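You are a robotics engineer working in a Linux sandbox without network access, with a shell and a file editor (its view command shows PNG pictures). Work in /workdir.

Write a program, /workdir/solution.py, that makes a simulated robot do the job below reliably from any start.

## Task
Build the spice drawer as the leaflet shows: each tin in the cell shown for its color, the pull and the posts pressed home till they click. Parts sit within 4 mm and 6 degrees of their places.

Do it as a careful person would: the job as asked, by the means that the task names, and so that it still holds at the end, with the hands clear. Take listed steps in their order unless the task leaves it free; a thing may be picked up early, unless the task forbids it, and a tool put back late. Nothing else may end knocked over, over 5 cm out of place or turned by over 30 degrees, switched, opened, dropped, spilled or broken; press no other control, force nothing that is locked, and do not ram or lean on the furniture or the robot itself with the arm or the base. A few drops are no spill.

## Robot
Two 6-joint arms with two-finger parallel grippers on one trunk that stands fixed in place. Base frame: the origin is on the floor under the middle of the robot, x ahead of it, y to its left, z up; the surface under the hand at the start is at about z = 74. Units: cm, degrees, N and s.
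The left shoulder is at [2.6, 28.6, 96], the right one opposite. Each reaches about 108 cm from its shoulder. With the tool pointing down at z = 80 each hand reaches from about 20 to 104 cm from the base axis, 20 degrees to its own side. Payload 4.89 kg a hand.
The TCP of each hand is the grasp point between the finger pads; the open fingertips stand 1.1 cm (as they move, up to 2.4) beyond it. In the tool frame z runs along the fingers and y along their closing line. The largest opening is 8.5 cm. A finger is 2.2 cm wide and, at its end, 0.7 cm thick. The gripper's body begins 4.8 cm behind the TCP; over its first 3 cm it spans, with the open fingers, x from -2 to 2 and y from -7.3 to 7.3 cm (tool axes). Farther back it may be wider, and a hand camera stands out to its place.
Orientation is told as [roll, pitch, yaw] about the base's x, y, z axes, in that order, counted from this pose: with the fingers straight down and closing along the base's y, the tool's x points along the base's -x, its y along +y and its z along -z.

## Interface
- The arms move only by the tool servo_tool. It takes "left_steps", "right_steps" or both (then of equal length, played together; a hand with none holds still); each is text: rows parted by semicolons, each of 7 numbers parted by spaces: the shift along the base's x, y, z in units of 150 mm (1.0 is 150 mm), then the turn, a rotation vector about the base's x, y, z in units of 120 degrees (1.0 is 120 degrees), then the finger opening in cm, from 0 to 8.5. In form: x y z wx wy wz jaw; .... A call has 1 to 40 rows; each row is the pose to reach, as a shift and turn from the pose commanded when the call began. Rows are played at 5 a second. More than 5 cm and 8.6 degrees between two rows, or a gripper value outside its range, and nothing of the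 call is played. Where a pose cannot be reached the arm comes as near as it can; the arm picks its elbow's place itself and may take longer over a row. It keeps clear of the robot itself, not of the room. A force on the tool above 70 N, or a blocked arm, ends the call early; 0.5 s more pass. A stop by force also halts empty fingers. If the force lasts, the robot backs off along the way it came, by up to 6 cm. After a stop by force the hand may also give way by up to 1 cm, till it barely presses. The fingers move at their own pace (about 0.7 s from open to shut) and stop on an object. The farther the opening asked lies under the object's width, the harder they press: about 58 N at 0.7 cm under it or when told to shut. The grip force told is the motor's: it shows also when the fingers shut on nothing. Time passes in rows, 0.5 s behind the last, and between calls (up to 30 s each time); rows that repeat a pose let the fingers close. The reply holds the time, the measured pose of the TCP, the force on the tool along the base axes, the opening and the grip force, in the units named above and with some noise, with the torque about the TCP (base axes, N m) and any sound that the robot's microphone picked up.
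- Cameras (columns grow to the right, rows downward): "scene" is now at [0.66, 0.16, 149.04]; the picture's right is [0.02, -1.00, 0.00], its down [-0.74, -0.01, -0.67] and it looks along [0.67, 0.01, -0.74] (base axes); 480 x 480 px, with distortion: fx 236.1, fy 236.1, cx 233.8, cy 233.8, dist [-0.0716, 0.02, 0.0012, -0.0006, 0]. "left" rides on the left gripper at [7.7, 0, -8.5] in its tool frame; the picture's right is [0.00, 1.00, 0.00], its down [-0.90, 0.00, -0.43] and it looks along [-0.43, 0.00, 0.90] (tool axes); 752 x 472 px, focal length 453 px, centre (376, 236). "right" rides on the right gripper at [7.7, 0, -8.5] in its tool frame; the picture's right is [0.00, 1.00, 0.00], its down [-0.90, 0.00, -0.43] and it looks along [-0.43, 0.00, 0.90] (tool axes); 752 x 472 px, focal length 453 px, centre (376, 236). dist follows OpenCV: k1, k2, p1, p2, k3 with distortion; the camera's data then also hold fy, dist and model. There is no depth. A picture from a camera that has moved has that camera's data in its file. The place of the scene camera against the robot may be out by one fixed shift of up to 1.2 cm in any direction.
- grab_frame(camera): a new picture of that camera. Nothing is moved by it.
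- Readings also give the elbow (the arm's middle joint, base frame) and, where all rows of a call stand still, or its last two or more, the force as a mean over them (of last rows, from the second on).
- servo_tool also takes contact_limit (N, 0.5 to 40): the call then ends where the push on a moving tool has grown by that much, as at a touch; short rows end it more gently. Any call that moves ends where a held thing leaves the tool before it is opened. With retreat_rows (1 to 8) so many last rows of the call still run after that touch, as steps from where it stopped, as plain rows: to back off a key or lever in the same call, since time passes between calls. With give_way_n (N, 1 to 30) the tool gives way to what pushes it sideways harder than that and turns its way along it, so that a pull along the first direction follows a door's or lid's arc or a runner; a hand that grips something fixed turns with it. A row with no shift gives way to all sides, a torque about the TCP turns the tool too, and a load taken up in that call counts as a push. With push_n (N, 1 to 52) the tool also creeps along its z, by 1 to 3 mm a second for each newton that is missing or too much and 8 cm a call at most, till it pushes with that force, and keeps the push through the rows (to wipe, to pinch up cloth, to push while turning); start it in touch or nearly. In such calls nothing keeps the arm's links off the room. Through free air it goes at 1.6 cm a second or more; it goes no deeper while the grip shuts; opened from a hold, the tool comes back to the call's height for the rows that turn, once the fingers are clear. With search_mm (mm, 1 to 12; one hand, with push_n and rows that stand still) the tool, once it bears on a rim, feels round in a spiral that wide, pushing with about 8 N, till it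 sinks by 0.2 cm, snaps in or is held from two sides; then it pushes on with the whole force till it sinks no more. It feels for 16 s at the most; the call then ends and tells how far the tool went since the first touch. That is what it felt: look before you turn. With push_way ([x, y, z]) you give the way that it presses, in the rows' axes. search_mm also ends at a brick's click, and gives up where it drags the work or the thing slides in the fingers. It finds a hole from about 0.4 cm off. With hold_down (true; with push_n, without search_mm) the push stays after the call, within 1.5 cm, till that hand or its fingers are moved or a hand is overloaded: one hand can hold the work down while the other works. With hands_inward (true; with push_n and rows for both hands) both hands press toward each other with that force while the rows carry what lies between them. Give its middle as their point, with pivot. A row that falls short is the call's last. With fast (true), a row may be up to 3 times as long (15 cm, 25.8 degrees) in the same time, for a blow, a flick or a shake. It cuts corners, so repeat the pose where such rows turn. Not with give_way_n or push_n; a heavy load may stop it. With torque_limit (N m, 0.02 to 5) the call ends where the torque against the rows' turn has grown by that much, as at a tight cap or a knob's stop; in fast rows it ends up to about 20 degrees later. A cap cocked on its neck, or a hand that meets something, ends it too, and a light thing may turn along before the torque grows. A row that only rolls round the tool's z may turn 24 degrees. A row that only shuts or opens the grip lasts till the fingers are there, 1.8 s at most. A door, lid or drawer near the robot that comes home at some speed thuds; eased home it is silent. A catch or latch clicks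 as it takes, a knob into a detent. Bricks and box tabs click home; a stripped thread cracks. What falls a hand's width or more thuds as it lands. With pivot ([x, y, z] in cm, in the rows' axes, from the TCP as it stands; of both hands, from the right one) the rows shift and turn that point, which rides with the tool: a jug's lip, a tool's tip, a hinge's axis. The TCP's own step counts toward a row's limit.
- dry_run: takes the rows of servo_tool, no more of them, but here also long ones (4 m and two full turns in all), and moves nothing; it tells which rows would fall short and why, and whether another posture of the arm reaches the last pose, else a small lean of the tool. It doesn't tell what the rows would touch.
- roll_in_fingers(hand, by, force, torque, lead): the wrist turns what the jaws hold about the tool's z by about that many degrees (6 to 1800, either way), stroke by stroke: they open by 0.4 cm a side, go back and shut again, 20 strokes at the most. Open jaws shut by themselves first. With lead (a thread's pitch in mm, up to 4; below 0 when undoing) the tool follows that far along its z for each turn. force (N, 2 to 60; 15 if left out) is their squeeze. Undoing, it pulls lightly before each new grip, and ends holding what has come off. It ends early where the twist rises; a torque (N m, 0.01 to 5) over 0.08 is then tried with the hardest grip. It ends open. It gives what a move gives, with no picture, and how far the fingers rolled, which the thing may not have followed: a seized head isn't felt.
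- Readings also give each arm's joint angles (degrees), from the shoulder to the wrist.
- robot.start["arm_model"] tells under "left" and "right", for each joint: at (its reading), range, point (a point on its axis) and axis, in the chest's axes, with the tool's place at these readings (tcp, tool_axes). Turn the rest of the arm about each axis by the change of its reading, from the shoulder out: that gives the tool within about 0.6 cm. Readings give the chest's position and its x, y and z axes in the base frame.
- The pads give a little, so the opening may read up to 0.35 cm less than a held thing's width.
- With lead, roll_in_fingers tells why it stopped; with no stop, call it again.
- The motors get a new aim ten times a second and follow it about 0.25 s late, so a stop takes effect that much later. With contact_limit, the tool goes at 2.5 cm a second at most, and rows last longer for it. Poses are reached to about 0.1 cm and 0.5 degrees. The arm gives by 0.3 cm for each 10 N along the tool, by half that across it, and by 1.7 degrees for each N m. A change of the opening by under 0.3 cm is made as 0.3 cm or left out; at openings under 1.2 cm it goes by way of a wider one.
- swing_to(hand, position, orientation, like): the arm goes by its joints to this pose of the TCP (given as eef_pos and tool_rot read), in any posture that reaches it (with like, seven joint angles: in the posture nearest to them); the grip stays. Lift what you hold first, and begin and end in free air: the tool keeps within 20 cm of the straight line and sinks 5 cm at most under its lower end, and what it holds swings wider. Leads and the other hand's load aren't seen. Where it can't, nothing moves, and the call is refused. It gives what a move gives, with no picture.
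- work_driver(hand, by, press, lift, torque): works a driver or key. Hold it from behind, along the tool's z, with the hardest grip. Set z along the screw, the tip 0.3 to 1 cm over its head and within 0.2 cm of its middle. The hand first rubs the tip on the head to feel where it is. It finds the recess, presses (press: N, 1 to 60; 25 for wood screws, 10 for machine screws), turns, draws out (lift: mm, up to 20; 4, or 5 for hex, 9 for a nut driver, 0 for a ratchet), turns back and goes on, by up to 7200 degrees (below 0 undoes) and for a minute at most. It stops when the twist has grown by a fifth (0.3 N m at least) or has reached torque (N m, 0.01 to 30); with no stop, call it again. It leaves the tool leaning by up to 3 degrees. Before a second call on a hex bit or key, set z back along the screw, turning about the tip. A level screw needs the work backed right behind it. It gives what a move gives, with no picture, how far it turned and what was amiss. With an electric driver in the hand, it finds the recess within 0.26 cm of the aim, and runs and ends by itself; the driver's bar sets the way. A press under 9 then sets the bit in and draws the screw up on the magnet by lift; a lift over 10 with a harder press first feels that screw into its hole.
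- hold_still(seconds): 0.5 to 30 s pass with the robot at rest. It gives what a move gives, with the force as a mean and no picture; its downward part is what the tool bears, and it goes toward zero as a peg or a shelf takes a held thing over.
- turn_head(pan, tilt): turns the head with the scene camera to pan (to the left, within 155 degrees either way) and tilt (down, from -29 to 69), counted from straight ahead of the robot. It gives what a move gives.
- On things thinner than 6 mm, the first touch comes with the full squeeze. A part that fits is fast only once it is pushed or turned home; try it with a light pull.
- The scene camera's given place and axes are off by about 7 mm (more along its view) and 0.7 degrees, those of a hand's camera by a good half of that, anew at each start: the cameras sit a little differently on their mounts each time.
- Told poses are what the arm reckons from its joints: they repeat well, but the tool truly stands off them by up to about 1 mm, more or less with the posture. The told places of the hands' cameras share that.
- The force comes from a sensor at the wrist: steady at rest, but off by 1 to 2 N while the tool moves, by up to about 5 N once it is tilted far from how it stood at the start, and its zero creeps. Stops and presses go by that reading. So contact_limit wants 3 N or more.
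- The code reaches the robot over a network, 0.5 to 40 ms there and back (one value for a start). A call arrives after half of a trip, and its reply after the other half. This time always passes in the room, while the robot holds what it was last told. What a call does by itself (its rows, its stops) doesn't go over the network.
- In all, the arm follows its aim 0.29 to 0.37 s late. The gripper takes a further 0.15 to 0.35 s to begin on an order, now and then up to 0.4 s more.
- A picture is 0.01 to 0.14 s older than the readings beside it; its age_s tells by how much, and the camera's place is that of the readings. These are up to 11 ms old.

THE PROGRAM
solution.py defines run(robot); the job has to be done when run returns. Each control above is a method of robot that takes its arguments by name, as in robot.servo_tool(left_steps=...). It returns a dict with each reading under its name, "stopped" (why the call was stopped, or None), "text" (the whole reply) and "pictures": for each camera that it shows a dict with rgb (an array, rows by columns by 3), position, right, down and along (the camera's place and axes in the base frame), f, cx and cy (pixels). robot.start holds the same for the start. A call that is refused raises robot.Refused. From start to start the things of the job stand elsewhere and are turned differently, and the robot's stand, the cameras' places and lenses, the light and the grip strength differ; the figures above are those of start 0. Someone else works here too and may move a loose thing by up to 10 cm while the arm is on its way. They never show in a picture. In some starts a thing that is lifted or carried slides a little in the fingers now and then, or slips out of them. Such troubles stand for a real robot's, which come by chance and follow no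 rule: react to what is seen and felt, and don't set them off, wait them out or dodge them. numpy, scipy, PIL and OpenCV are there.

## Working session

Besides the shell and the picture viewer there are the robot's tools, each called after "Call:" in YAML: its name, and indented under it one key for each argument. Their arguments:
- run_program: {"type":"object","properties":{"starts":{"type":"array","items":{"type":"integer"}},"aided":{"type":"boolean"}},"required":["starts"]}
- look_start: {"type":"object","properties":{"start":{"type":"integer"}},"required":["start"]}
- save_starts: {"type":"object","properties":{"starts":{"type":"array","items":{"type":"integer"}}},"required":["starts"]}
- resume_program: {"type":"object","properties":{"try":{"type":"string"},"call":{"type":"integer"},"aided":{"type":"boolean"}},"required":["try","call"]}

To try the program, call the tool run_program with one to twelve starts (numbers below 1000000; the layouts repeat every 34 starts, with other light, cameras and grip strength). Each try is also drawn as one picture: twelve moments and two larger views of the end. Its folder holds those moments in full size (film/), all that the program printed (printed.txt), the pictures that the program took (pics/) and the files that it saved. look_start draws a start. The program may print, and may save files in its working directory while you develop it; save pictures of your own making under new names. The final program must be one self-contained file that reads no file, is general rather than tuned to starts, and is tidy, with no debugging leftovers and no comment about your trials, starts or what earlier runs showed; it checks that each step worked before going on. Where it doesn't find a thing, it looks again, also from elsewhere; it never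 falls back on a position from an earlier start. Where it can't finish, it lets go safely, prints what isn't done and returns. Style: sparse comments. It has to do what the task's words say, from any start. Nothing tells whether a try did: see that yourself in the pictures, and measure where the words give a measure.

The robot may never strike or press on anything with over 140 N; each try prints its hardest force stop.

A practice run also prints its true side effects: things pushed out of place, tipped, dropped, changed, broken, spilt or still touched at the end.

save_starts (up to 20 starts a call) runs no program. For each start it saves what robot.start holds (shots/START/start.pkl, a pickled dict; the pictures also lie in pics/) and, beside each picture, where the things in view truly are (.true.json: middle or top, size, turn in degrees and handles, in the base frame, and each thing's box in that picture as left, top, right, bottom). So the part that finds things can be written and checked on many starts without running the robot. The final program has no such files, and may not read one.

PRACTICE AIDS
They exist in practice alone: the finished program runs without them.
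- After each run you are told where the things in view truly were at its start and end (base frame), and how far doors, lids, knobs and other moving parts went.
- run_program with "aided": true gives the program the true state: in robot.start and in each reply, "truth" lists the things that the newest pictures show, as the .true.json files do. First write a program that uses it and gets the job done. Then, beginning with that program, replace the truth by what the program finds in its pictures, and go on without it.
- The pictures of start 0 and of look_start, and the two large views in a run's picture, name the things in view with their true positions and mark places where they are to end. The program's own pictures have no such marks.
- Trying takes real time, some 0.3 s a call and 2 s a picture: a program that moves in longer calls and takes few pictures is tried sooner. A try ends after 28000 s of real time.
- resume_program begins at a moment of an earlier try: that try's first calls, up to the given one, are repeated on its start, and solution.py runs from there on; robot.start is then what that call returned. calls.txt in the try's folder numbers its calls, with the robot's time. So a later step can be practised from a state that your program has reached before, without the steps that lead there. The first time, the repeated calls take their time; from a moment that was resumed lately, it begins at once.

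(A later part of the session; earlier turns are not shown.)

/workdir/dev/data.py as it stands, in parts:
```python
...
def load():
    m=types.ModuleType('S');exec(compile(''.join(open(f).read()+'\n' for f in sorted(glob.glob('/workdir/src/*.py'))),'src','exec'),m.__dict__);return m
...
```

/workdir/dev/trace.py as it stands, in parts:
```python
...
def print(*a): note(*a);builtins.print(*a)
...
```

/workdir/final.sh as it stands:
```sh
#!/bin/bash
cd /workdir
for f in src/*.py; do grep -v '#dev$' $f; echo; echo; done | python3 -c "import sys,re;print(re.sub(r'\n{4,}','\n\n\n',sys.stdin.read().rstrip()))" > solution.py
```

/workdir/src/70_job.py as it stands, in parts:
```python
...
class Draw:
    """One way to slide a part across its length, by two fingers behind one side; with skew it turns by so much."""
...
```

```bash
cd /workdir; ./final.sh; for s in 192 186 183; do echo == $s; grep -E "TROUBLE|^draw|hunt|pressed on|SLID|STUCK|dragged|Stopped|built|Error" runs/039_start$s/log.txt | cut -c1-120 | head -30; done
```

```text
== 192
draw rail right 3.5999999999999996 inf 2.3 [94. 30.  0.] 0
The spice drawer is built.
== 186
TROUBLE the red tin slipped out of the fingers
hunt red tin ['#321', '#323', '#326'] q 0.49 off 6.8 [ 78.41 -28.14  78.  ] [-0.03  0.02  1.  ]
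hunt red tin ['#328', '#330', '#332'] q 0.56 off 0.2 [ 78.51 -28.32  77.86] [-0.04  0.02  1.  ]
  pressed on 0 0 0.11
The spice drawer is built.
== 183
TROUBLE the pull slipped out of the fingers
hunt pull ['#213', '#215', '#218'] q 0.69 off 2.6 [86.54 28.65 74.89] [0.01 0.01 1.  ]
TROUBLE the pull slipped out of the fingers
hunt pull ['#248', '#250', '#252'] q 0.66 off 1.7 [82.68 31.5  74.89] [0.01 0.03 1.  ]
TROUBLE the rail slipped out of the fingers
hunt rail ['#525', '#527', '#529'] q 0.67 off 0.1 [ 72.13 -45.84  76.16] [-0.   -0.05  1.  ]
The spice drawer is built.
```

```bash
cd /workdir; cp solution.py tmp/before.py; ./final.sh; cmp solution.py tmp/before.py && echo same; diff tmp/solution_038.py solution.py; wc -l solution.py; python3 -m py_compile solution.py && echo ok; grep -n "open(\|pickle\|truth\|#dev" solution.py | head
```

```text
same
2175a2176
>                 print("Looking again: %s." % trouble)
2198 solution.py
ok
```

Call:
run_program:
  starts: [193,194,195,196,197,198,199,200,201,202,203,204]

```text
start 193: the program ran to its end; ended at 1110 s after 590 calls; force stops 0; side effects: none; picture: runs/040_start193/film.png
truly, at the start (base frame, cm): spice drawer box middle [76.1, 5.5, 77.1], turned -92.0 degrees; long divider middle [94.1, 4.8, 77.3], turned -96.0 degrees; long divider middle [97.7, 4.4, 77.3], turned -96.0 degrees; short divider middle [74.7, 45.0, 77.3], turned -14.0 degrees; short divider middle [73.8, 41.3, 77.3], turned -14.0 degrees; short divider middle [72.9, 37.6, 77.3], turned -14.0 degrees; slotted drawer front middle [77.4, 26.2, 80.6], turned -85.0 degrees; paprika tin middle [73.2, -31.7, 77.9], turned -62.0 degrees; basil tin middle [80.4, -22.2, 77.9], turned -96.0 degrees; curry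 tin middle [70.0, -22.5, 77.9], turned 15.0 degrees; salt tin middle [101.1, -24.1, 77.9], turned 96.0 degrees; gallery rail middle [87.3, -39.1, 76.1], turned 3.0 degrees; gallery rail middle [87.5, -43.3, 76.1], turned 3.0 degrees; edge pull middle [106.1, 39.1, 74.9], turned 121.0 degrees; rail post middle [90.7, -18.4, 78.1], turned -96.0 degrees; rail post middle [90.3, -22.6, 78.1], turned -96.0 degrees
truly, at the end (base frame, cm): spice drawer box middle [76.2, 5.5, 77.1], turned -92.0 degrees; long divider middle [72.9, 5.0, 77.5], turned -92.0 degrees; long divider middle [79.5, 4.9, 77.5], turned -92.0 degrees; short divider middle [76.4, 11.6, 77.5], turned -1.0 degrees; short divider middle [76.2, 5.0, 77.5], turned -1.0 degrees; short divider middle [75.9, -1.6, 77.5], turned -1.0 degrees; slotted drawer front middle [76.6, 20.5, 80.2], turned -92.0 degrees; paprika tin middle [76.4, 14.9, 78.7], turned -65.0 degrees; basil tin middle [82.8, 8.1, 78.7], turned -99.0 degrees; curry tin middle [69.5, 1.8, 78.7], turned 12.0 degrees; salt tin middle [76.0, -4.9, 78.7], turned 112.0 degrees; gallery rail middle [65.8, 5.3, 84.3], turned 89.0 degrees; gallery rail middle [86.6, 4.7, 84.3], turned 89.0 degrees; edge pull middle [76.6, 21.3, 85.2], turned -92.0 degrees; rail post middle [86.2, -6.3, 81.9], turned -91.0 degrees; rail post middle [86.8, 15.7, 81.9], turned -92.0 degrees
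Looking again: the long divider is not where it was.
Looking again: the fingers missed the blue tin.
The spice drawer is built.

start 194: the program ran to its end; ended at 1034 s after 562 calls; force stops 0; side effects: none; picture: runs/040_start194/film.png
truly, at the start (base frame, cm): spice drawer box middle [68.8, -1.8, 77.1], turned 2.0 degrees; long divider middle [88.5, 6.6, 77.3], turned -94.0 degrees; long divider middle [92.1, 6.3, 77.3], turned -94.0 degrees; short divider middle [68.8, 42.8, 77.3], turned 5.0 degrees; short divider middle [69.1, 39.0, 77.3], turned 5.0 degrees; short divider middle [69.5, 35.2, 77.3], turned 5.0 degrees; slotted drawer front middle [80.2, 26.8, 80.6], turned -87.0 degrees; paprika tin middle [56.8, -36.6, 77.9], turned -134.0 degrees; basil tin middle [73.4, -20.4, 77.9], turned -99.0 degrees; curry tin middle [63.8, -20.2, 77.9], turned -87.0 degrees; salt tin middle [67.5, -28.8, 77.9], turned 111.0 degrees; gallery rail middle [81.0, -40.4, 76.1], turned 18.0 degrees; gallery rail middle [82.3, -44.4, 76.1], turned 18.0 degrees; edge pull middle [88.4, 37.3, 74.9], turned 142.0 degrees; rail post middle [81.1, -18.4, 78.1], turned -73.0 degrees; rail post middle [82.4, -22.4, 78.1], turned -73.0 degrees
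truly, at the end (base frame, cm): spice drawer box middle [68.8, -1.8, 77.1], turned 2.0 degrees; long divider middle [69.4, -5.1, 77.5], turned -178.0 degrees; long divider middle [69.2, 1.5, 77.5], turned -178.0 degrees; short divider middle [69.3, -1.8, 77.5], turned 92.0 degrees; short divider middle [62.7, -2.0, 77.5], turned 92.0 degrees; short divider middle [75.9, -1.6, 77.5], turned 92.0 degrees; slotted drawer front middle [53.9, -2.2, 80.2], turned 2.0 degrees; paprika tin middle [59.6, -2.1, 78.7], turned -131.0 degrees; basil tin middle [65.8, 4.8, 78.7], turned -96.0 degrees; curry tin middle [72.9, -8.2, 78.7], turned -83.0 degrees; salt tin middle [79.2, -1.5, 78.7], turned 115.0 degrees; gallery rail middle [69.6, -12.2, 84.3], turned 2.0 degrees; gallery rail middle [69.0, 8.6, 84.3], turned -178.0 degrees; edge pull middle [53.1, -2.3, 85.2], turned 2.0 degrees; rail post middle [80.0, 8.9, 81.9], turned -74.0 degrees; rail post middle [58.0, 8.3, 81.9], turned -72.0 degrees
Looking again: the pull is not home.
The spice drawer is built.

start 195: the program ran to its end; ended at 1064 s after 566 calls; force stops 0; side effects: none; picture: runs/040_start195/film.png
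truly, at the start (base frame, cm): spice drawer box middle [69.9, 6.3, 77.1], turned -90.0 degrees; long divider middle [90.6, -3.1, 77.3], turned -88.0 degrees; long divider middle [94.2, -3.0, 77.3], turned -88.0 degrees; short divider middle [73.7, 44.1, 77.3], turned -7.0 degrees; short divider middle [73.3, 40.3, 77.3], turned -7.0 degrees; short divider middle [72.8, 36.6, 77.3], turned -7.0 degrees; slotted drawer front middle [72.3, 25.9, 80.6], turned -88.0 degrees; paprika tin middle [63.9, -28.9, 77.9], turned 79.0 degrees; basil tin middle [82.8, -50.1, 77.9], turned -71.0 degrees; curry tin middle [65.8, -19.0, 77.9], turned 83.0 degrees; salt tin middle [90.1, -35.5, 77.9], turned -148.0 degrees; gallery rail middle [69.6, -37.3, 76.1], turned -6.0 degrees; gallery rail middle [69.1, -41.5, 76.1], turned -6.0 degrees; edge pull middle [90.8, 29.6, 74.9], turned -162.0 degrees; rail post middle [81.4, -16.9, 78.1], turned -100.0 degrees; rail post middle [80.6, -21.0, 78.1], turned -100.0 degrees
truly, at the end (base frame, cm): spice drawer box middle [69.9, 6.3, 77.1], turned -90.0 degrees; long divider middle [66.6, 5.8, 77.5], turned -90.0 degrees; long divider middle [73.2, 5.8, 77.5], turned -90.0 degrees; short divider middle [69.9, 5.8, 77.5], turned 0.0 degrees; short divider middle [69.9, 12.4, 77.5], turned 0.0 degrees; short divider middle [69.8, -0.8, 77.5], turned 0.0 degrees; slotted drawer front middle [69.8, 21.3, 80.2], turned -90.0 degrees; paprika tin middle [70.0, 15.8, 78.7], turned 87.0 degrees; basil tin middle [76.5, 9.1, 78.7], turned -25.0 degrees; curry tin middle [63.2, 2.5, 78.7], turned 83.0 degrees; salt tin middle [69.8, -4.1, 78.7], turned -148.0 degrees; gallery rail middle [59.5, 5.8, 84.3], turned -90.0 degrees; gallery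 rail middle [80.3, 5.9, 84.3], turned 90.0 degrees; edge pull middle [69.8, 22.1, 85.2], turned -90.0 degrees; rail rest middle [69.4, -39.4, 74.8], turned -96.0 degrees
Looking again: the short divider slipped out of the fingers.
Looking again: the red tin slipped out of the fingers.
The spice drawer is built.

start 196: the program ran to its end; ended at 981 s after 561 calls; force stops 0; side effects: none; picture: runs/040_start196/film.png
truly, at the start (base frame, cm): spice drawer box middle [76.4, 3.6, 77.1], turned -92.0 degrees; long divider middle [93.9, 0.2, 77.3], turned -88.0 degrees; long divider middle [97.5, 0.4, 77.3], turned -88.0 degrees; short divider middle [71.1, 45.5, 77.3], turned 33.0 degrees; short divider middle [73.2, 42.3, 77.3], turned 33.0 degrees; short divider middle [75.3, 39.2, 77.3], turned 33.0 degrees; slotted drawer front middle [74.2, 23.3, 80.6], turned -90.0 degrees; paprika tin middle [63.8, -32.5, 77.9], turned -20.0 degrees; basil tin middle [75.3, -19.0, 77.9], turned -114.0 degrees; curry tin middle [66.5, -18.4, 77.9], turned -15.0 degrees; salt tin middle [81.2, -27.8, 77.9], turned -84.0 degrees; gallery rail middle [82.9, -38.3, 76.1], turned -13.0 degrees; gallery rail middle [81.9, -42.4, 76.1], turned -13.0 degrees; edge pull middle [89.8, 39.6, 74.9], turned -39.0 degrees; rail post middle [96.7, -18.4, 78.1], turned -122.0 degrees; rail post middle [94.5, -22.0, 78.1], turned -122.0 degrees
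truly, at the end (base frame, cm): spice drawer box middle [76.5, 3.6, 77.1], turned -92.0 degrees; long divider middle [73.1, 3.2, 77.5], turned -92.0 degrees; long divider middle [79.7, 3.0, 77.5], turned -92.0 degrees; short divider middle [76.6, 9.7, 77.5], turned -2.0 degrees; short divider middle [76.2, -3.5, 77.5], turned -2.0 degrees; short divider middle [76.4, 3.1, 77.5], turned -2.0 degrees; slotted drawer front middle [77.0, 18.6, 80.2], turned -92.0 degrees; paprika tin middle [76.8, 13.0, 78.7], turned -22.0 degrees; basil tin middle [83.1, 6.2, 78.7], turned -116.0 degrees; curry tin middle [69.8, 0.1, 78.7], turned -17.0 degrees; salt tin middle [76.1, -6.7, 78.7], turned -86.0 degrees; gallery rail middle [66.1, 3.6, 84.3], turned -92.0 degrees; gallery rail middle [86.9, 2.7, 84.3], turned 88.0 degrees; edge pull middle [77.0, 19.4, 85.2], turned -92.0 degrees; rail post middle [65.7, -7.5, 81.9], turned -123.0 degrees; rail post middle [66.4, 14.5, 81.9], turned -122.0 degrees
Looking again: the long divider is not where it was.
Looking again: the fingers missed the pull.
The spice drawer is built.

start 197: the program ran to its end; ended at 866 s after 488 calls; force stops 0; side effects: none; picture: runs/040_start197/film.png
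truly, at the start (base frame, cm): spice drawer box middle [71.9, 4.4, 77.1], turned 89.0 degrees; long divider middle [87.9, 2.0, 77.3], turned -90.0 degrees; long divider middle [91.5, 2.0, 77.3], turned -90.0 degrees; short divider middle [71.5, 44.4, 77.3], turned -18.0 degrees; short divider middle [70.3, 40.8, 77.3], turned -18.0 degrees; short divider middle [69.2, 37.1, 77.3], turned -18.0 degrees; slotted drawer front middle [77.0, 25.8, 80.6], turned -88.0 degrees; paprika tin middle [60.4, -29.5, 77.9], turned -9.0 degrees; basil tin middle [68.7, -17.9, 77.9], turned 119.0 degrees; curry tin middle [59.2, -18.6, 77.9], turned -114.0 degrees; salt tin middle [77.2, -28.9, 77.9], turned -68.0 degrees; gallery rail middle [72.3, -38.2, 76.1], turned 12.0 degrees; gallery rail middle [73.2, -42.3, 76.1], turned 12.0 degrees; edge pull middle [92.8, 43.0, 74.9], turned -87.0 degrees; rail post middle [90.4, -17.1, 78.1], turned -114.0 degrees; rail post middle [88.7, -20.9, 78.1], turned -114.0 degrees
truly, at the end (base frame, cm): spice drawer box middle [71.9, 4.4, 77.1], turned 89.0 degrees; long divider middle [75.2, 4.9, 77.5], turned -91.0 degrees; long divider middle [68.6, 5.0, 77.5], turned -91.0 degrees; short divider middle [71.8, -1.6, 77.5], turned -1.0 degrees; short divider middle [72.0, 4.9, 77.5], turned -2.0 degrees; short divider middle [72.1, 11.6, 77.5], turned -2.0 degrees; slotted drawer front middle [71.5, -10.5, 80.2], turned 89.0 degrees; paprika tin middle [71.7, -4.8, 78.7], turned -10.0 degrees; basil tin middle [65.1, 1.9, 78.7], turned 117.0 degrees; curry tin middle [78.6, 8.1, 78.7], turned -116.0 degrees; salt tin middle [72.3, 14.9, 78.7], turned -69.0 degrees; gallery rail middle [82.4, 4.7, 84.3], turned 89.0 degrees;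 gallery rail middle [61.6, 5.2, 84.3], turned 89.0 degrees; edge pull middle [71.5, -11.2, 85.2], turned 88.0 degrees; rail post middle [61.8, 16.2, 81.9], turned -107.0 degrees; rail post middle [61.2, -5.8, 81.9], turned -107.0 degrees
The spice drawer is built.

start 198: the program ran to its end; ended at 992 s after 550 calls; force stops 0; side effects: none; picture: runs/040_start198/film.png
truly, at the start (base frame, cm): spice drawer box middle [72.4, -7.9, 77.1], turned -79.0 degrees; long divider middle [92.4, -6.0, 77.3], turned -99.0 degrees; long divider middle [96.0, -6.5, 77.3], turned -99.0 degrees; short divider middle [72.0, 33.0, 77.3], turned 11.0 degrees; short divider middle [72.7, 29.3, 77.3], turned 11.0 degrees; short divider middle [73.5, 25.6, 77.3], turned 11.0 degrees; slotted drawer front middle [78.8, 14.7, 80.6], turned -91.0 degrees; paprika tin middle [78.1, -29.8, 77.9], turned 93.0 degrees; basil tin middle [99.7, -40.9, 77.9], turned 167.0 degrees; curry tin middle [66.3, -36.8, 77.9], turned 158.0 degrees; salt tin middle [77.7, -39.7, 77.9], turned -57.0 degrees; gallery rail middle [83.3, -50.5, 76.1], turned 13.0 degrees; gallery rail middle [84.3, -54.6, 76.1], turned 13.0 degrees; edge pull middle [89.1, 34.9, 74.9], turned 173.0 degrees; rail post middle [86.5, -28.6, 78.1], turned -80.0 degrees; rail post middle [87.3, -32.7, 78.1], turned -80.0 degrees
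truly, at the end (base frame, cm): spice drawer box middle [72.6, -7.8, 77.1], turned -79.0 degrees; long divider middle [69.5, -8.9, 77.5], turned -79.0 degrees; long divider middle [76.0, -7.7, 77.5], turned -79.0 degrees; short divider middle [71.5, -1.8, 77.5], turned 11.0 degrees; short divider middle [73.9, -14.8, 77.5], turned 11.0 degrees; short divider middle [72.8, -8.4, 77.5], turned 11.0 degrees; slotted drawer front middle [69.7, 6.9, 80.2], turned -79.0 degrees; paprika tin middle [70.8, 1.4, 78.7], turned 89.0 degrees; basil tin middle [78.5, -3.8, 78.7], turned 163.0 degrees; curry tin middle [66.8, -12.9, 78.7], turned 154.0 degrees; salt tin middle [74.5, -18.0, 78.7], turned -61.0 degrees; gallery rail middle [62.5, -10.2, 84.3], turned 101.0 degrees; gallery rail middle [83.0, -6.4, 84.3], turned 101.0 degrees; edge pull middle [69.6, 7.7, 85.2], turned -79.0 degrees
Looking again: the front slipped out of the fingers.
The spice drawer is built.

start 199: the program ran to its end; ended at 884 s after 502 calls; force stops 0; side effects: none; picture: runs/040_start199/film.png
truly, at the start (base frame, cm): spice drawer box middle [72.4, -1.5, 77.1], turned -94.0 degrees; long divider middle [89.8, -3.3, 77.3], turned -96.0 degrees; long divider middle [93.3, -3.6, 77.3], turned -96.0 degrees; short divider middle [73.5, 37.7, 77.3], turned 7.0 degrees; short divider middle [74.0, 33.9, 77.3], turned 7.0 degrees; short divider middle [74.4, 30.1, 77.3], turned 7.0 degrees; slotted drawer front middle [82.3, 20.6, 80.6], turned -99.0 degrees; paprika tin middle [63.2, -23.9, 77.9], turned -3.0 degrees; basil tin middle [80.5, -26.3, 77.9], turned -32.0 degrees; curry tin middle [98.2, -44.8, 77.9], turned -116.0 degrees; salt tin middle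 [68.3, -33.3, 77.9], turned -137.0 degrees; gallery rail middle [75.5, -42.4, 76.1], turned 2.0 degrees; gallery rail middle [75.6, -46.6, 76.1], turned 2.0 degrees; edge pull middle [98.1, 29.6, 74.9], turned 178.0 degrees; rail post middle [90.8, -22.5, 78.1], turned -99.0 degrees; rail post middle [90.1, -26.7, 78.1], turned -99.0 degrees
truly, at the end (base frame, cm): spice drawer box middle [72.4, -1.5, 77.1], turned -94.0 degrees; long divider middle [69.1, -1.7, 77.5], turned -94.0 degrees; long divider middle [75.7, -2.2, 77.5], turned -94.0 degrees; short divider middle [72.8, 4.6, 77.5], turned -5.0 degrees; short divider middle [72.4, -2.0, 77.5], turned -5.0 degrees; short divider middle [71.9, -8.5, 77.5], turned -4.0 degrees; slotted drawer front middle [73.6, 13.5, 80.2], turned -94.0 degrees; paprika tin middle [73.2, 7.9, 78.7], turned -7.0 degrees; basil tin middle [79.2, 0.8, 78.7], turned -35.0 degrees; curry tin middle [65.6, -4.7, 78.7], turned -120.0 degrees; salt tin middle [71.7, -11.8, 78.7], turned -141.0 degrees; gallery rail middle [62.0, -1.1, 84.3], turned 86.0 degrees; gallery rail middle [82.8, -2.8, 84.3], turned 85.0 degrees; edge pull middle [73.7, 14.3, 85.2], turned -95.0 degrees; rail post middle [61.2, -12.1, 81.9], turned -95.0 degrees; rail post middle [62.9, 9.8, 81.9], turned -96.0 degrees
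The spice drawer is built.

start 200: the program ran to its end; ended at 842 s after 490 calls; force stops 0; side effects: none; picture: runs/040_start200/film.png
truly, at the start (base frame, cm): spice drawer box middle [71.9, -1.3, 77.1], turned -89.0 degrees; long divider middle [90.4, -2.4, 77.3], turned -94.0 degrees; long divider middle [93.9, -2.6, 77.3], turned -94.0 degrees; short divider middle [73.2, 40.8, 77.3], turned -9.0 degrees; short divider middle [72.6, 37.0, 77.3], turned -9.0 degrees; short divider middle [72.1, 33.3, 77.3], turned -9.0 degrees; slotted drawer front middle [68.7, 21.4, 80.6], turned -92.0 degrees; paprika tin middle [90.6, -53.4, 77.9], turned -178.0 degrees; basil tin middle [65.0, -34.1, 77.9], turned -100.0 degrees; curry tin middle [58.8, -25.2, 77.9], turned 102.0 degrees; salt tin middle [94.0, -31.7, 77.9], turned -20.0 degrees; gallery rail middle [75.5, -41.3, 76.1], turned 0.0 degrees; gallery rail middle [75.5, -45.5, 76.1], turned 0.0 degrees; edge pull middle [92.0, 37.0, 74.9], turned -84.0 degrees; rail post middle [83.5, -23.2, 78.1], turned -90.0 degrees; rail post middle [83.5, -27.4, 78.1], turned -90.0 degrees
truly, at the end (base frame, cm): spice drawer box middle [71.9, -1.3, 77.1], turned -89.0 degrees; long divider middle [68.6, -1.8, 77.5], turned -89.0 degrees; long divider middle [75.2, -1.8, 77.5], turned -89.0 degrees; short divider middle [71.8, 4.8, 77.5], turned 1.0 degrees; short divider middle [71.8, -1.9, 77.5], turned 1.0 degrees; short divider middle [72.0, -8.4, 77.5], turned 1.0 degrees; slotted drawer front middle [71.8, 13.7, 80.2], turned -89.0 degrees; paprika tin middle [71.8, 8.1, 78.7], turned 31.0 degrees; basil tin middle [78.5, 1.6, 78.7], turned -101.0 degrees; curry tin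 middle [65.4, -5.2, 78.7], turned 101.0 degrees; salt tin middle [72.0, -11.6, 78.7], turned -20.0 degrees; gallery rail middle [61.5, -1.9, 84.3], turned -89.0 degrees; gallery rail middle [82.2, -1.7, 84.3], turned 91.0 degrees; edge pull middle [71.8, 14.4, 85.2], turned -89.0 degrees; rail post middle [61.6, -12.9, 81.9], turned -89.0 degrees; rail post middle [61.4, 9.1, 81.9], turned -89.0 degrees
The spice drawer is built.

start 201: the program ran to its end; ended at 1077 s after 578 calls; force stops 0; side effects: none; picture: runs/040_start201/film.png
truly, at the start (base frame, cm): spice drawer box middle [75.7, 5.3, 77.1], turned -85.0 degrees; long divider middle [95.2, 0.9, 77.3], turned -93.0 degrees; long divider middle [98.8, 0.8, 77.3], turned -93.0 degrees; short divider middle [78.3, 45.7, 77.3], turned 5.0 degrees; short divider middle [78.7, 41.9, 77.3], turned 5.0 degrees; short divider middle [79.0, 38.1, 77.3], turned 5.0 degrees; slotted drawer front middle [77.6, 27.0, 80.6], turned -91.0 degrees; paprika tin middle [70.7, -17.1, 77.9], turned -97.0 degrees; basil tin middle [69.2, -25.6, 77.9], turned -119.0 degrees; curry tin middle [94.1, -26.9, 77.9], turned -73.0 degrees; salt tin middle [74.8, -47.6, 77.9], turned 80.0 degrees; gallery rail middle [77.9, -35.9, 76.1], turned 1.0 degrees; gallery rail middle [78.0, -40.1, 76.1], turned 1.0 degrees; edge pull middle [95.8, 33.3, 74.9], turned 157.0 degrees; rail post middle [83.8, -14.8, 78.1], turned -89.0 degrees; rail post middle [83.9, -19.0, 78.1], turned -89.0 degrees
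truly, at the end (base frame, cm): spice drawer box middle [69.1, 6.6, 77.1], turned -86.0 degrees; long divider middle [65.8, 5.8, 77.5], turned -86.0 degrees; long divider middle [72.4, 6.3, 77.5], turned -86.0 degrees; short divider middle [68.7, 12.7, 77.5], turned 4.0 degrees; short divider middle [69.5, -0.5, 77.5], turned 4.0 degrees; short divider middle [69.2, 6.1, 77.5], turned 4.0 degrees; slotted drawer front middle [68.1, 21.5, 80.2], turned -86.0 degrees; paprika tin middle [68.5, 16.0, 78.7], turned -92.0 degrees; basil tin middle [75.4, 9.9, 78.7], turned -111.0 degrees; curry tin middle [62.7, 2.4, 78.7], turned -72.0 degrees; salt tin middle [69.7, -3.8, 78.7], turned 84.0 degrees; gallery rail middle [58.7, 5.5, 84.3], turned -87.0 degrees; gallery rail middle [79.5, 6.8, 84.3], turned 93.0 degrees; edge pull middle [68.1, 22.3, 85.2], turned -86.0 degrees; rail post middle [80.2, -4.2, 81.9], turned -85.0 degrees; rail post middle [78.8, 17.7, 81.9], turned -84.0 degrees
Looking again: the short divider slipped out of the fingers.
Looking again: the yellow tin slipped out of the fingers.
The spice drawer is built.

start 202: the program ran to its end; ended at 924 s after 515 calls; force stops 0; side effects: none; picture: runs/040_start202/film.png
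truly, at the start (base frame, cm): spice drawer box middle [68.7, 4.9, 77.1], turned -90.0 degrees; long divider middle [86.7, -1.3, 77.3], turned -88.0 degrees; long divider middle [90.3, -1.1, 77.3], turned -88.0 degrees; short divider middle [77.0, 44.1, 77.3], turned -19.0 degrees; short divider middle [75.7, 40.5, 77.3], turned -19.0 degrees; short divider middle [74.5, 36.9, 77.3], turned -19.0 degrees; slotted drawer front middle [74.0, 27.2, 80.6], turned -90.0 degrees; paprika tin middle [71.3, -48.0, 77.9], turned -136.0 degrees; basil tin middle [71.9, -23.7, 77.9], turned -84.0 degrees; curry tin middle [63.5, -18.7, 77.9], turned -84.0 degrees; salt tin middle [62.4, -27.8, 77.9], turned -143.0 degrees; gallery rail middle [75.1, -36.1, 76.1], turned -2.0 degrees; gallery rail middle [75.0, -40.3, 76.1], turned -2.0 degrees; edge pull middle [95.7, 29.7, 74.9], turned 148.0 degrees; rail post middle [81.5, -14.4, 78.1], turned -89.0 degrees; rail post middle [81.6, -18.6, 78.1], turned -89.0 degrees
truly, at the end (base frame, cm): spice drawer box middle [68.6, 4.9, 77.1], turned -90.0 degrees; long divider middle [65.3, 4.4, 77.5], turned -90.0 degrees; long divider middle [71.9, 4.4, 77.5], turned -90.0 degrees; short divider middle [68.7, 11.0, 77.5], turned 0.0 degrees; short divider middle [68.6, 4.4, 77.5], turned 0.0 degrees; short divider middle [68.6, -2.2, 77.5], turned 0.0 degrees; slotted drawer front middle [68.6, 19.9, 80.2], turned -90.0 degrees; paprika tin middle [68.7, 14.3, 78.7], turned 120.0 degrees; basil tin middle [75.3, 7.8, 78.7], turned -83.0 degrees; curry tin middle [62.0, 1.1, 78.7], turned -94.0 degrees; salt tin middle [68.5, -5.5, 78.7], turned -142.0 degrees; gallery rail middle [58.3, 4.5, 84.3], turned -90.0 degrees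; gallery rail middle [79.0, 4.3, 84.3], turned 90.0 degrees; edge pull middle [68.6, 20.7, 85.2], turned -90.0 degrees; rail post middle [79.0, -6.7, 81.9], turned -89.0 degrees; rail post middle [79.1, 15.3, 81.9], turned -90.0 degrees
Looking again: the fingers missed the yellow tin.
The spice drawer is built.

start 203: the program ran to its end; ended at 941 s after 524 calls; force stops 0; side effects: none; picture: runs/040_start203/film.png
truly, at the start (base frame, cm): spice drawer box middle [75.8, -5.1, 77.1], turned 86.0 degrees; long divider middle [93.6, -2.3, 77.3], turned -83.0 degrees; long divider middle [97.2, -1.9, 77.3], turned -83.0 degrees; short divider middle [81.0, 30.8, 77.3], turned -2.0 degrees; short divider middle [80.8, 27.0, 77.3], turned -2.0 degrees; short divider middle [80.7, 23.2, 77.3], turned -2.0 degrees; slotted drawer front middle [81.1, 15.5, 80.6], turned -90.0 degrees; paprika tin middle [70.0, -35.7, 77.9], turned -128.0 degrees; basil tin middle [79.8, -35.2, 77.9], turned -145.0 degrees; curry tin middle [97.8, -39.4, 77.9], turned -105.0 degrees; salt tin middle [71.0, -60.0, 77.9], turned -127.0 degrees; gallery rail middle [86.4, -46.5, 76.1], turned 3.0 degrees; gallery rail middle [86.6, -50.7, 76.1], turned 3.0 degrees; edge pull middle [97.7, 29.7, 74.9], turned 148.0 degrees; rail post middle [96.7, -19.8, 78.1], turned -108.0 degrees; rail post middle [94.1, -27.8, 78.1], turned -108.0 degrees
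truly, at the end (base frame, cm): spice drawer box middle [75.9, -5.1, 77.1], turned 86.0 degrees; long divider middle [79.2, -4.8, 77.5], turned -94.0 degrees; long divider middle [72.6, -4.4, 77.5], turned -94.0 degrees; short divider middle [75.5, -11.2, 77.5], turned -4.0 degrees; short divider middle [75.9, -4.6, 77.5], turned -4.0 degrees; short divider middle [76.3, 2.0, 77.5], turned -4.0 degrees; slotted drawer front middle [74.9, -20.1, 80.2], turned 86.0 degrees; paprika tin middle [75.4, -14.7, 78.7], turned -135.0 degrees; basil tin middle [69.1, -7.5, 78.7], turned -150.0 degrees; curry tin middle [82.8, -1.8, 78.7], turned -80.0 degrees; salt tin middle [76.7, 5.1, 78.7], turned -132.0 degrees; gallery rail middle [65.5, -3.9, 84.3], turned 86.0 degrees; gallery rail middle [86.3, -5.4, 84.3], turned 86.0 degrees; edge pull middle [74.8, -20.9, 85.2], turned 87.0 degrees; rail post middle [66.3, 7.1, 81.9], turned -79.0 degrees; rail post middle [64.8, -14.9, 81.9], turned -51.0 degrees
The spice drawer is built.

start 204: the program ran to its end; ended at 860 s after 484 calls; force stops 0; side effects: none; picture: runs/040_start204/film.png
truly, at the start (base frame, cm): spice drawer box middle [69.7, 3.1, 77.1], turned -85.0 degrees; long divider middle [90.4, 10.7, 77.3], turned -106.0 degrees; long divider middle [93.9, 9.7, 77.3], turned -106.0 degrees; short divider middle [72.3, 42.8, 77.3], turned -10.0 degrees; short divider middle [71.6, 39.1, 77.3], turned -10.0 degrees; short divider middle [71.0, 35.3, 77.3], turned -10.0 degrees; slotted drawer front middle [69.1, 24.8, 80.6], turned -95.0 degrees; paprika tin middle [71.0, -28.7, 77.9], turned 178.0 degrees; basil tin middle [93.1, -10.9, 77.9], turned 94.0 degrees; curry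 tin middle [60.6, -23.6, 77.9], turned 10.0 degrees; salt tin middle [72.8, -19.9, 77.9], turned 60.0 degrees; gallery rail middle [79.6, -39.5, 76.1], turned -18.0 degrees; gallery rail middle [78.3, -43.5, 76.1], turned -18.0 degrees; edge pull middle [91.7, 31.4, 74.9], turned 173.0 degrees; rail post middle [84.2, -18.6, 78.1], turned -93.0 degrees; rail post middle [83.9, -22.8, 78.1], turned -93.0 degrees
truly, at the end (base frame, cm): spice drawer box middle [69.6, 3.1, 77.1], turned -85.0 degrees; long divider middle [66.4, 2.3, 77.5], turned -85.0 degrees; long divider middle [73.0, 3.0, 77.5], turned -85.0 degrees; short divider middle [69.6, 2.7, 77.5], turned 5.0 degrees; short divider middle [69.1, 9.2, 77.5], turned 5.0 degrees; short divider middle [70.2, -3.9, 77.5], turned 5.0 degrees; slotted drawer front middle [68.2, 18.1, 80.2], turned -85.0 degrees; paprika tin middle [68.9, 12.6, 78.7], turned -178.0 degrees; basil tin middle [75.9, 6.6, 78.7], turned 113.0 degrees; curry tin middle [63.4, -1.3, 78.7], turned 14.0 degrees; salt tin middle [70.5, -7.1, 78.7], turned 64.0 degrees; gallery rail middle [59.4, 1.8, 84.3], turned -85.0 degrees; gallery rail middle [80.1, 3.7, 84.3], turned 95.0 degrees; edge pull middle [68.2, 18.9, 85.2], turned -84.0 degrees; rail post middle [60.3, -9.3, 81.9], turned -99.0 degrees; slotted rest middle [71.6, 39.1, 75.2], turned -10.0 degrees
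The spice drawer is built.
```

View /workdir/runs/040_start201/film.png

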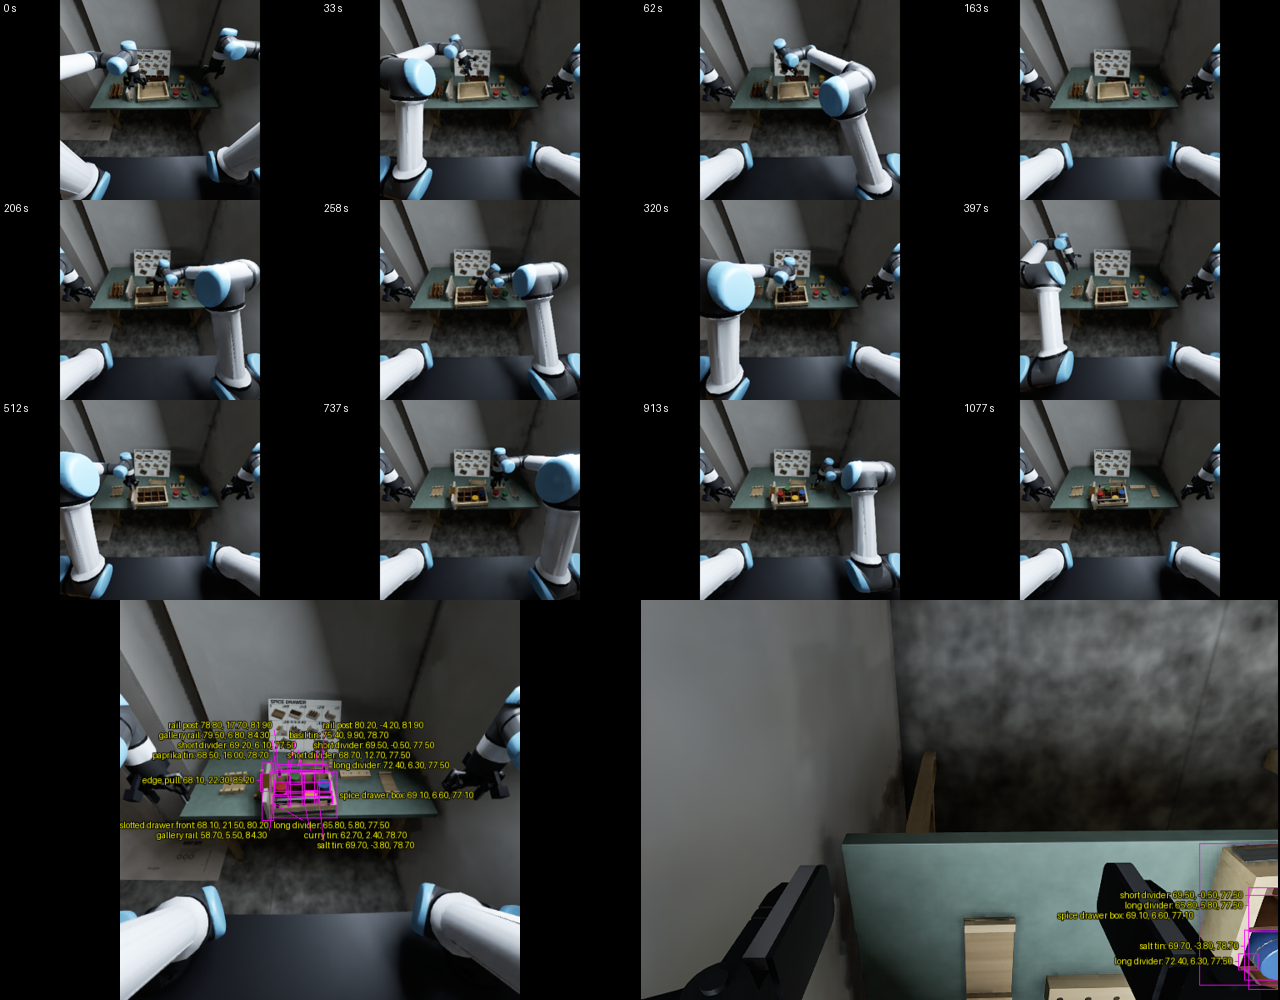

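```bash
cd /workdir/runs; ls 040_start201 040_start201/film; ls 040_start201/pics | wc -l; ls 040_start201/pics | head -30; cat 040_start201/printed.txt; head -40 040_start201/calls.txt
```

```text
040_start201:
calls.txt
film
film.png
pics
printed.txt
solution.py

040_start201/film:
00_0s.png
01_33s.png
02_62s.png
03_163s.png
04_206s.png
05_258s.png
06_320s.png
07_397s.png
08_512s.png
09_737s.png
10_913s.png
11_1077s.png
254
000_left.json
000_left.png
000_right.json
000_right.png
000_scene.json
000_scene.png
003_right.json
003_right.png
006_right.json
006_right.png
008_right.json
008_right.png
010_right.json
010_right.png
014_left.json
014_left.png
016_left.json
016_left.png
019_left.json
019_left.png
021_left.json
021_left.png
024_left.json
024_left.png
026_left.json
026_left.png
029_left.json
029_left.png
031_left.json
031_left.png
Looking again: the short divider slipped out of the fingers.
Looking again: the yellow tin slipped out of the fingers.
The spice drawer is built.
1 2.8 s servo_tool
2 4.5 s servo_tool
3 4.5 s grab_frame
4 6.5 s servo_tool
5 6.5 s grab_frame
6 8.2 s servo_tool
7 8.2 s grab_frame
8 10.2 s servo_tool
9 10.2 s grab_frame
10 13.1 s servo_tool
11 15.8 s servo_tool
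12 15.8 s grab_frame
13 17.6 s servo_tool
14 17.6 s grab_frame
15 19.9 s servo_tool
16 19.9 s grab_frame
17 21.4 s servo_tool
18 21.4 s grab_frame
19 32.5 s servo_tool
20 32.5 s grab_frame
21 34.9 s servo_tool
22 34.9 s grab_frame
23 39.0 s servo_tool
24 39.1 s grab_frame
25 41.4 s servo_tool
26 41.4 s grab_frame
27 50.0 s servo_tool
28 53.5 s servo_tool
29 53.5 s grab_frame
30 55.8 s servo_tool
31 55.9 s grab_frame
32 59.4 s servo_tool
33 59.5 s grab_frame
34 62.2 s servo_tool
35 62.2 s grab_frame
36 97.1 s servo_tool
37 97.1 s grab_frame
38 130.9 s servo_tool
39 136.5 s servo_tool
40 136.5 s grab_frame
```

```bash
cd /workdir/runs; awk '$2>125 && $2<262' 040_start201/calls.txt | tr '\n' ';'; echo; ls 040_start201/pics/*.png | sed -n 18,55p | xargs -n1 basename | tr '\n' ' '
python3 - <<'E'
from PIL import Image, ImageDraw
import glob
fs=sorted(glob.glob('/workdir/runs/040_start201/film/*.png'))[:6]
W=Image.new('RGB',(1500,700))
for i,f in enumerate(fs):
    im=Image.open(f).convert('RGB'); s=im.size[0]/480
    c=im.crop((int(140*s),int(140*s),int(340*s),int(280*s))).resize((500,350),Image.LANCZOS)
    ImageDraw.Draw(c).text((4,4),f.split('/')[-1],fill=(255,255,0))
    W.paste(c,((i%3)*500,(i//3)*350))
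W.save('/workdir/tmp/v201.png')
E
```

```text
38 130.9 s servo_tool;39 136.5 s servo_tool;40 136.5 s grab_frame;41 138.2 s servo_tool;42 139.9 s servo_tool;43 142.9 s servo_tool;44 144.0 s servo_tool;45 145.7 s servo_tool;46 151.2 s servo_tool;47 153.9 s servo_tool;48 153.9 s grab_frame;49 155.9 s servo_tool;50 155.9 s grab_frame;51 158.2 s servo_tool;52 158.2 s grab_frame;53 159.7 s servo_tool;54 159.7 s grab_frame;55 162.7 s servo_tool;56 165.7 s servo_tool;57 165.8 s grab_frame;58 167.5 s servo_tool;59 167.5 s grab_frame;60 170.7 s servo_tool;61 170.7 s grab_frame;62 172.6 s servo_tool;63 172.6 s grab_frame;64 180.5 s servo_tool;65 184.6 s servo_tool;66 184.7 s grab_frame;67 186.2 s servo_tool;68 188.9 s servo_tool;69 190.9 s servo_tool;70 192.6 s servo_tool;71 195.2 s servo_tool;72 195.2 s grab_frame;73 196.8 s servo_tool;74 196.8 s grab_frame;75 201.0 s servo_tool;76 202.8 s servo_tool;77 202.9 s grab_frame;78 204.1 s servo_tool;79 205.1 s servo_tool;80 206.4 s servo_tool;81 207.6 s servo_tool;82 208.9 s servo_tool;83 210.1 s servo_tool;84 211.4 s servo_tool;85 212.6 s servo_tool;86 216.7 s servo_tool;87 218.3 s servo_tool;88 219.8 s servo_tool;89 221.6 s servo_tool;90 221.7 s grab_frame;91 224.5 s servo_tool;92 224.6 s grab_frame;93 226.7 s servo_tool;94 229.3 s servo_tool;95 231.4 s servo_tool;96 233.0 s servo_tool;97 237.2 s servo_tool;98 237.3 s grab_frame;99 238.7 s servo_tool;100 240.5 s servo_tool;101 240.6 s grab_frame;102 241.8 s servo_tool;103 243.1 s servo_tool;104 244.3 s servo_tool;105 245.6 s servo_tool;106 246.8 s servo_tool;107 248.1 s servo_tool;108 249.3 s servo_tool;109 250.6 s servo_tool;110 254.6 s servo_tool;111 256.5 s servo_tool;112 257.9 s servo_tool;113 259.8 s servo_tool;114 259.8 s grab_frame;
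040_right.png 043_right.png 046_right.png 050_left.png 061_right.png 063_right.png 065_right.png 067_right.png 071_left.png 073_left.png 075_left.png 078_left.png 082_right.png 089_right.png 091_right.png 094_right.png 109_right.png 111_right.png 118_right.png 121_right.png 136_right.png 139_left.png 146_left.png 149_left.png 164_left.png 166_left.png 173_left.png 176_left.png 192_left.png 194_left.png 206_right.png 208_right.png 211_right.png 213_right.png 216_left.png 218_left.png 220_left.png 222_left.png 
```

View /workdir/tmp/v201.png

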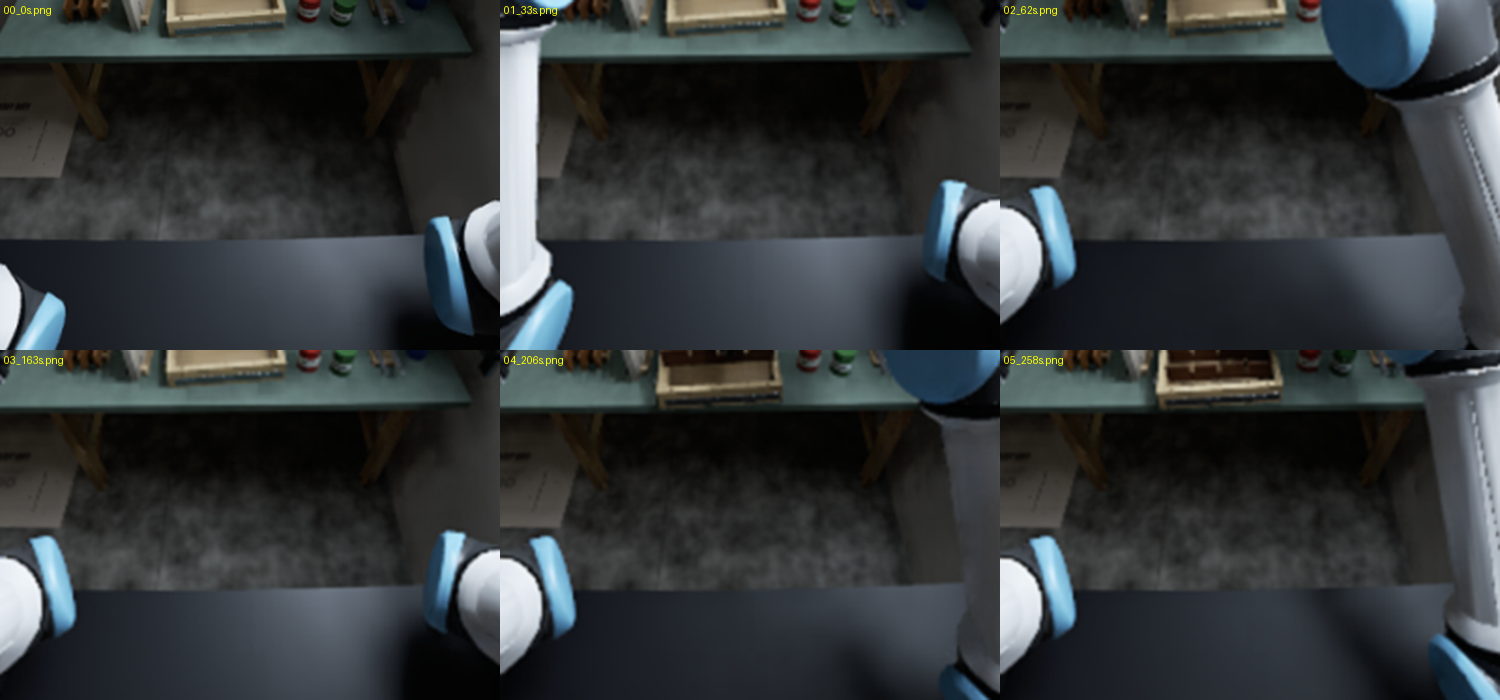

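```bash
cd /workdir/runs; python3 - <<'E'
from PIL import Image, ImageDraw
import glob, json
print(Image.open(sorted(glob.glob('/workdir/runs/040_start201/film/*.png'))[0]).size)
names='061_right 063_right 065_right 067_right 071_left 073_left 075_left 078_left 082_right 089_right 091_right 094_right'.split()
W=Image.new('RGB',(1504,708))
for i,n in enumerate(names):
    im=Image.open(f'/workdir/runs/040_start201/pics/{n}.png').convert('RGB').resize((376,236))
    j=json.load(open(f'/workdir/runs/040_start201/pics/{n}.json'))
    print(n,{k:j[k] for k in j if k in('position','t','along')})
    ImageDraw.Draw(im).text((4,4),n,fill=(255,255,0))
    W.paste(im,((i%4)*376,(i//4)*236))
W.save('/workdir/tmp/v201.png')
E
grep -n "^def \|^class \|    def " /workdir/src/70_job.py
```

```text
(640, 400)
061_right {'position': [74.77, -39.01, 117.84], 'along': [0.0946, -0.0042, -0.9955]}
063_right {'position': [82.99, -39.58, 113.11], 'along': [0.4709, 0.0141, -0.8821]}
065_right {'position': [77.32, -11.08, 109.32], 'along': [0.6032, 0.0007, -0.7976]}
067_right {'position': [67.51, -11.03, 116.56], 'along': [0.2721, -0.0023, -0.9623]}
071_left {'position': [67.96, 17.14, 116.26], 'along': [0.2643, 0.0009, -0.9644]}
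073_left {'position': [83.43, 16.6, 112.99], 'along': [0.4635, 0.0132, -0.886]}
075_left {'position': [83.46, 45.59, 112.99], 'along': [0.4725, -0.0131, -0.8812]}
078_left {'position': [75.21, 45.06, 117.68], 'along': [0.0971, 0.0015, -0.9952]}
082_right {'position': [90.98, 2.44, 98.04], 'along': [-0.0176, -0.1794, -0.9836]}
089_right {'position': [72.06, 6.89, 98.12], 'along': [0.0127, -0.1812, -0.9833]}
091_right {'position': [74.1, 9.13, 103.39], 'along': [0.0193, -0.1821, -0.9831]}
094_right {'position': [65.4, 8.23, 96.42], 'along': [0.0092, -0.1824, -0.9832]}
9:class Move:
16:    def __init__(self, cost, arm, part, grip, width, jaw, yaw=None):
22:    def but(self, **changes):
27:    def reverse(self):
33:    def holding(self):
37:class Draw:
40:    def __init__(self, part, side, skew, distance):
47:    def change(self, distance):
50:    def stops(self, hook):
56:class Job(Bench):
57:    def __init__(self, robot):
65:    def judge(planner, T, width, gaps, drops=(0,), hover=HOVER):
77:    def takes(self, part, arm):
89:    def puts(self, take, seat, planner, known):
102:    def moves(self, seat, parts):
113:    def carrier(self, move, alone=False):
117:    def first_with_way(self, moves):
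124:    def choose(self, shape, seat):
144:    def draws(self, shape, seat):
173:    def draw_near(self, shape, seat, cost):
188:    def pull_along(self, arm, draw, hook):
201:    def drag_clear(self, part):
229:    def take(self, move):
260:    def stuck(move, goal):
270:    def check_hold(move):
275:    def in_hand(self, move, view):
294:    def carry(self, move, goals):
300:    def let_go(self, move):
308:    def set_down(self, move):
323:    def lay_down(self, post):
342:    def meeting(self, giver, taker, planners):
362:    def relay(self, part, seat):
375:        def joined(takers):
386:    def hand_over(self, giver, taker):
410:    def over_seat(self, move):
413:    def peeks(self, move):
422:    def fit_box(self, move, view):
428:    def find_box(self, move):
448:    def aim(self, move):
461:    def ease_in(arm, goal, entry, frame):
487:    def insert(self, move):
508:    def put(self, move):
531:    def touch(self, part, spot, way=(0, 0, 0)):
547:    def press_on(self, part, offset, force):
558:    def press_home(self, part):
581:    def stages(self):
592:    def free_hand(self):
604:    def fit(self, holds):
611:    def fit_all(self, stage):
631:    def build(self):
637:def run(robot):
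```

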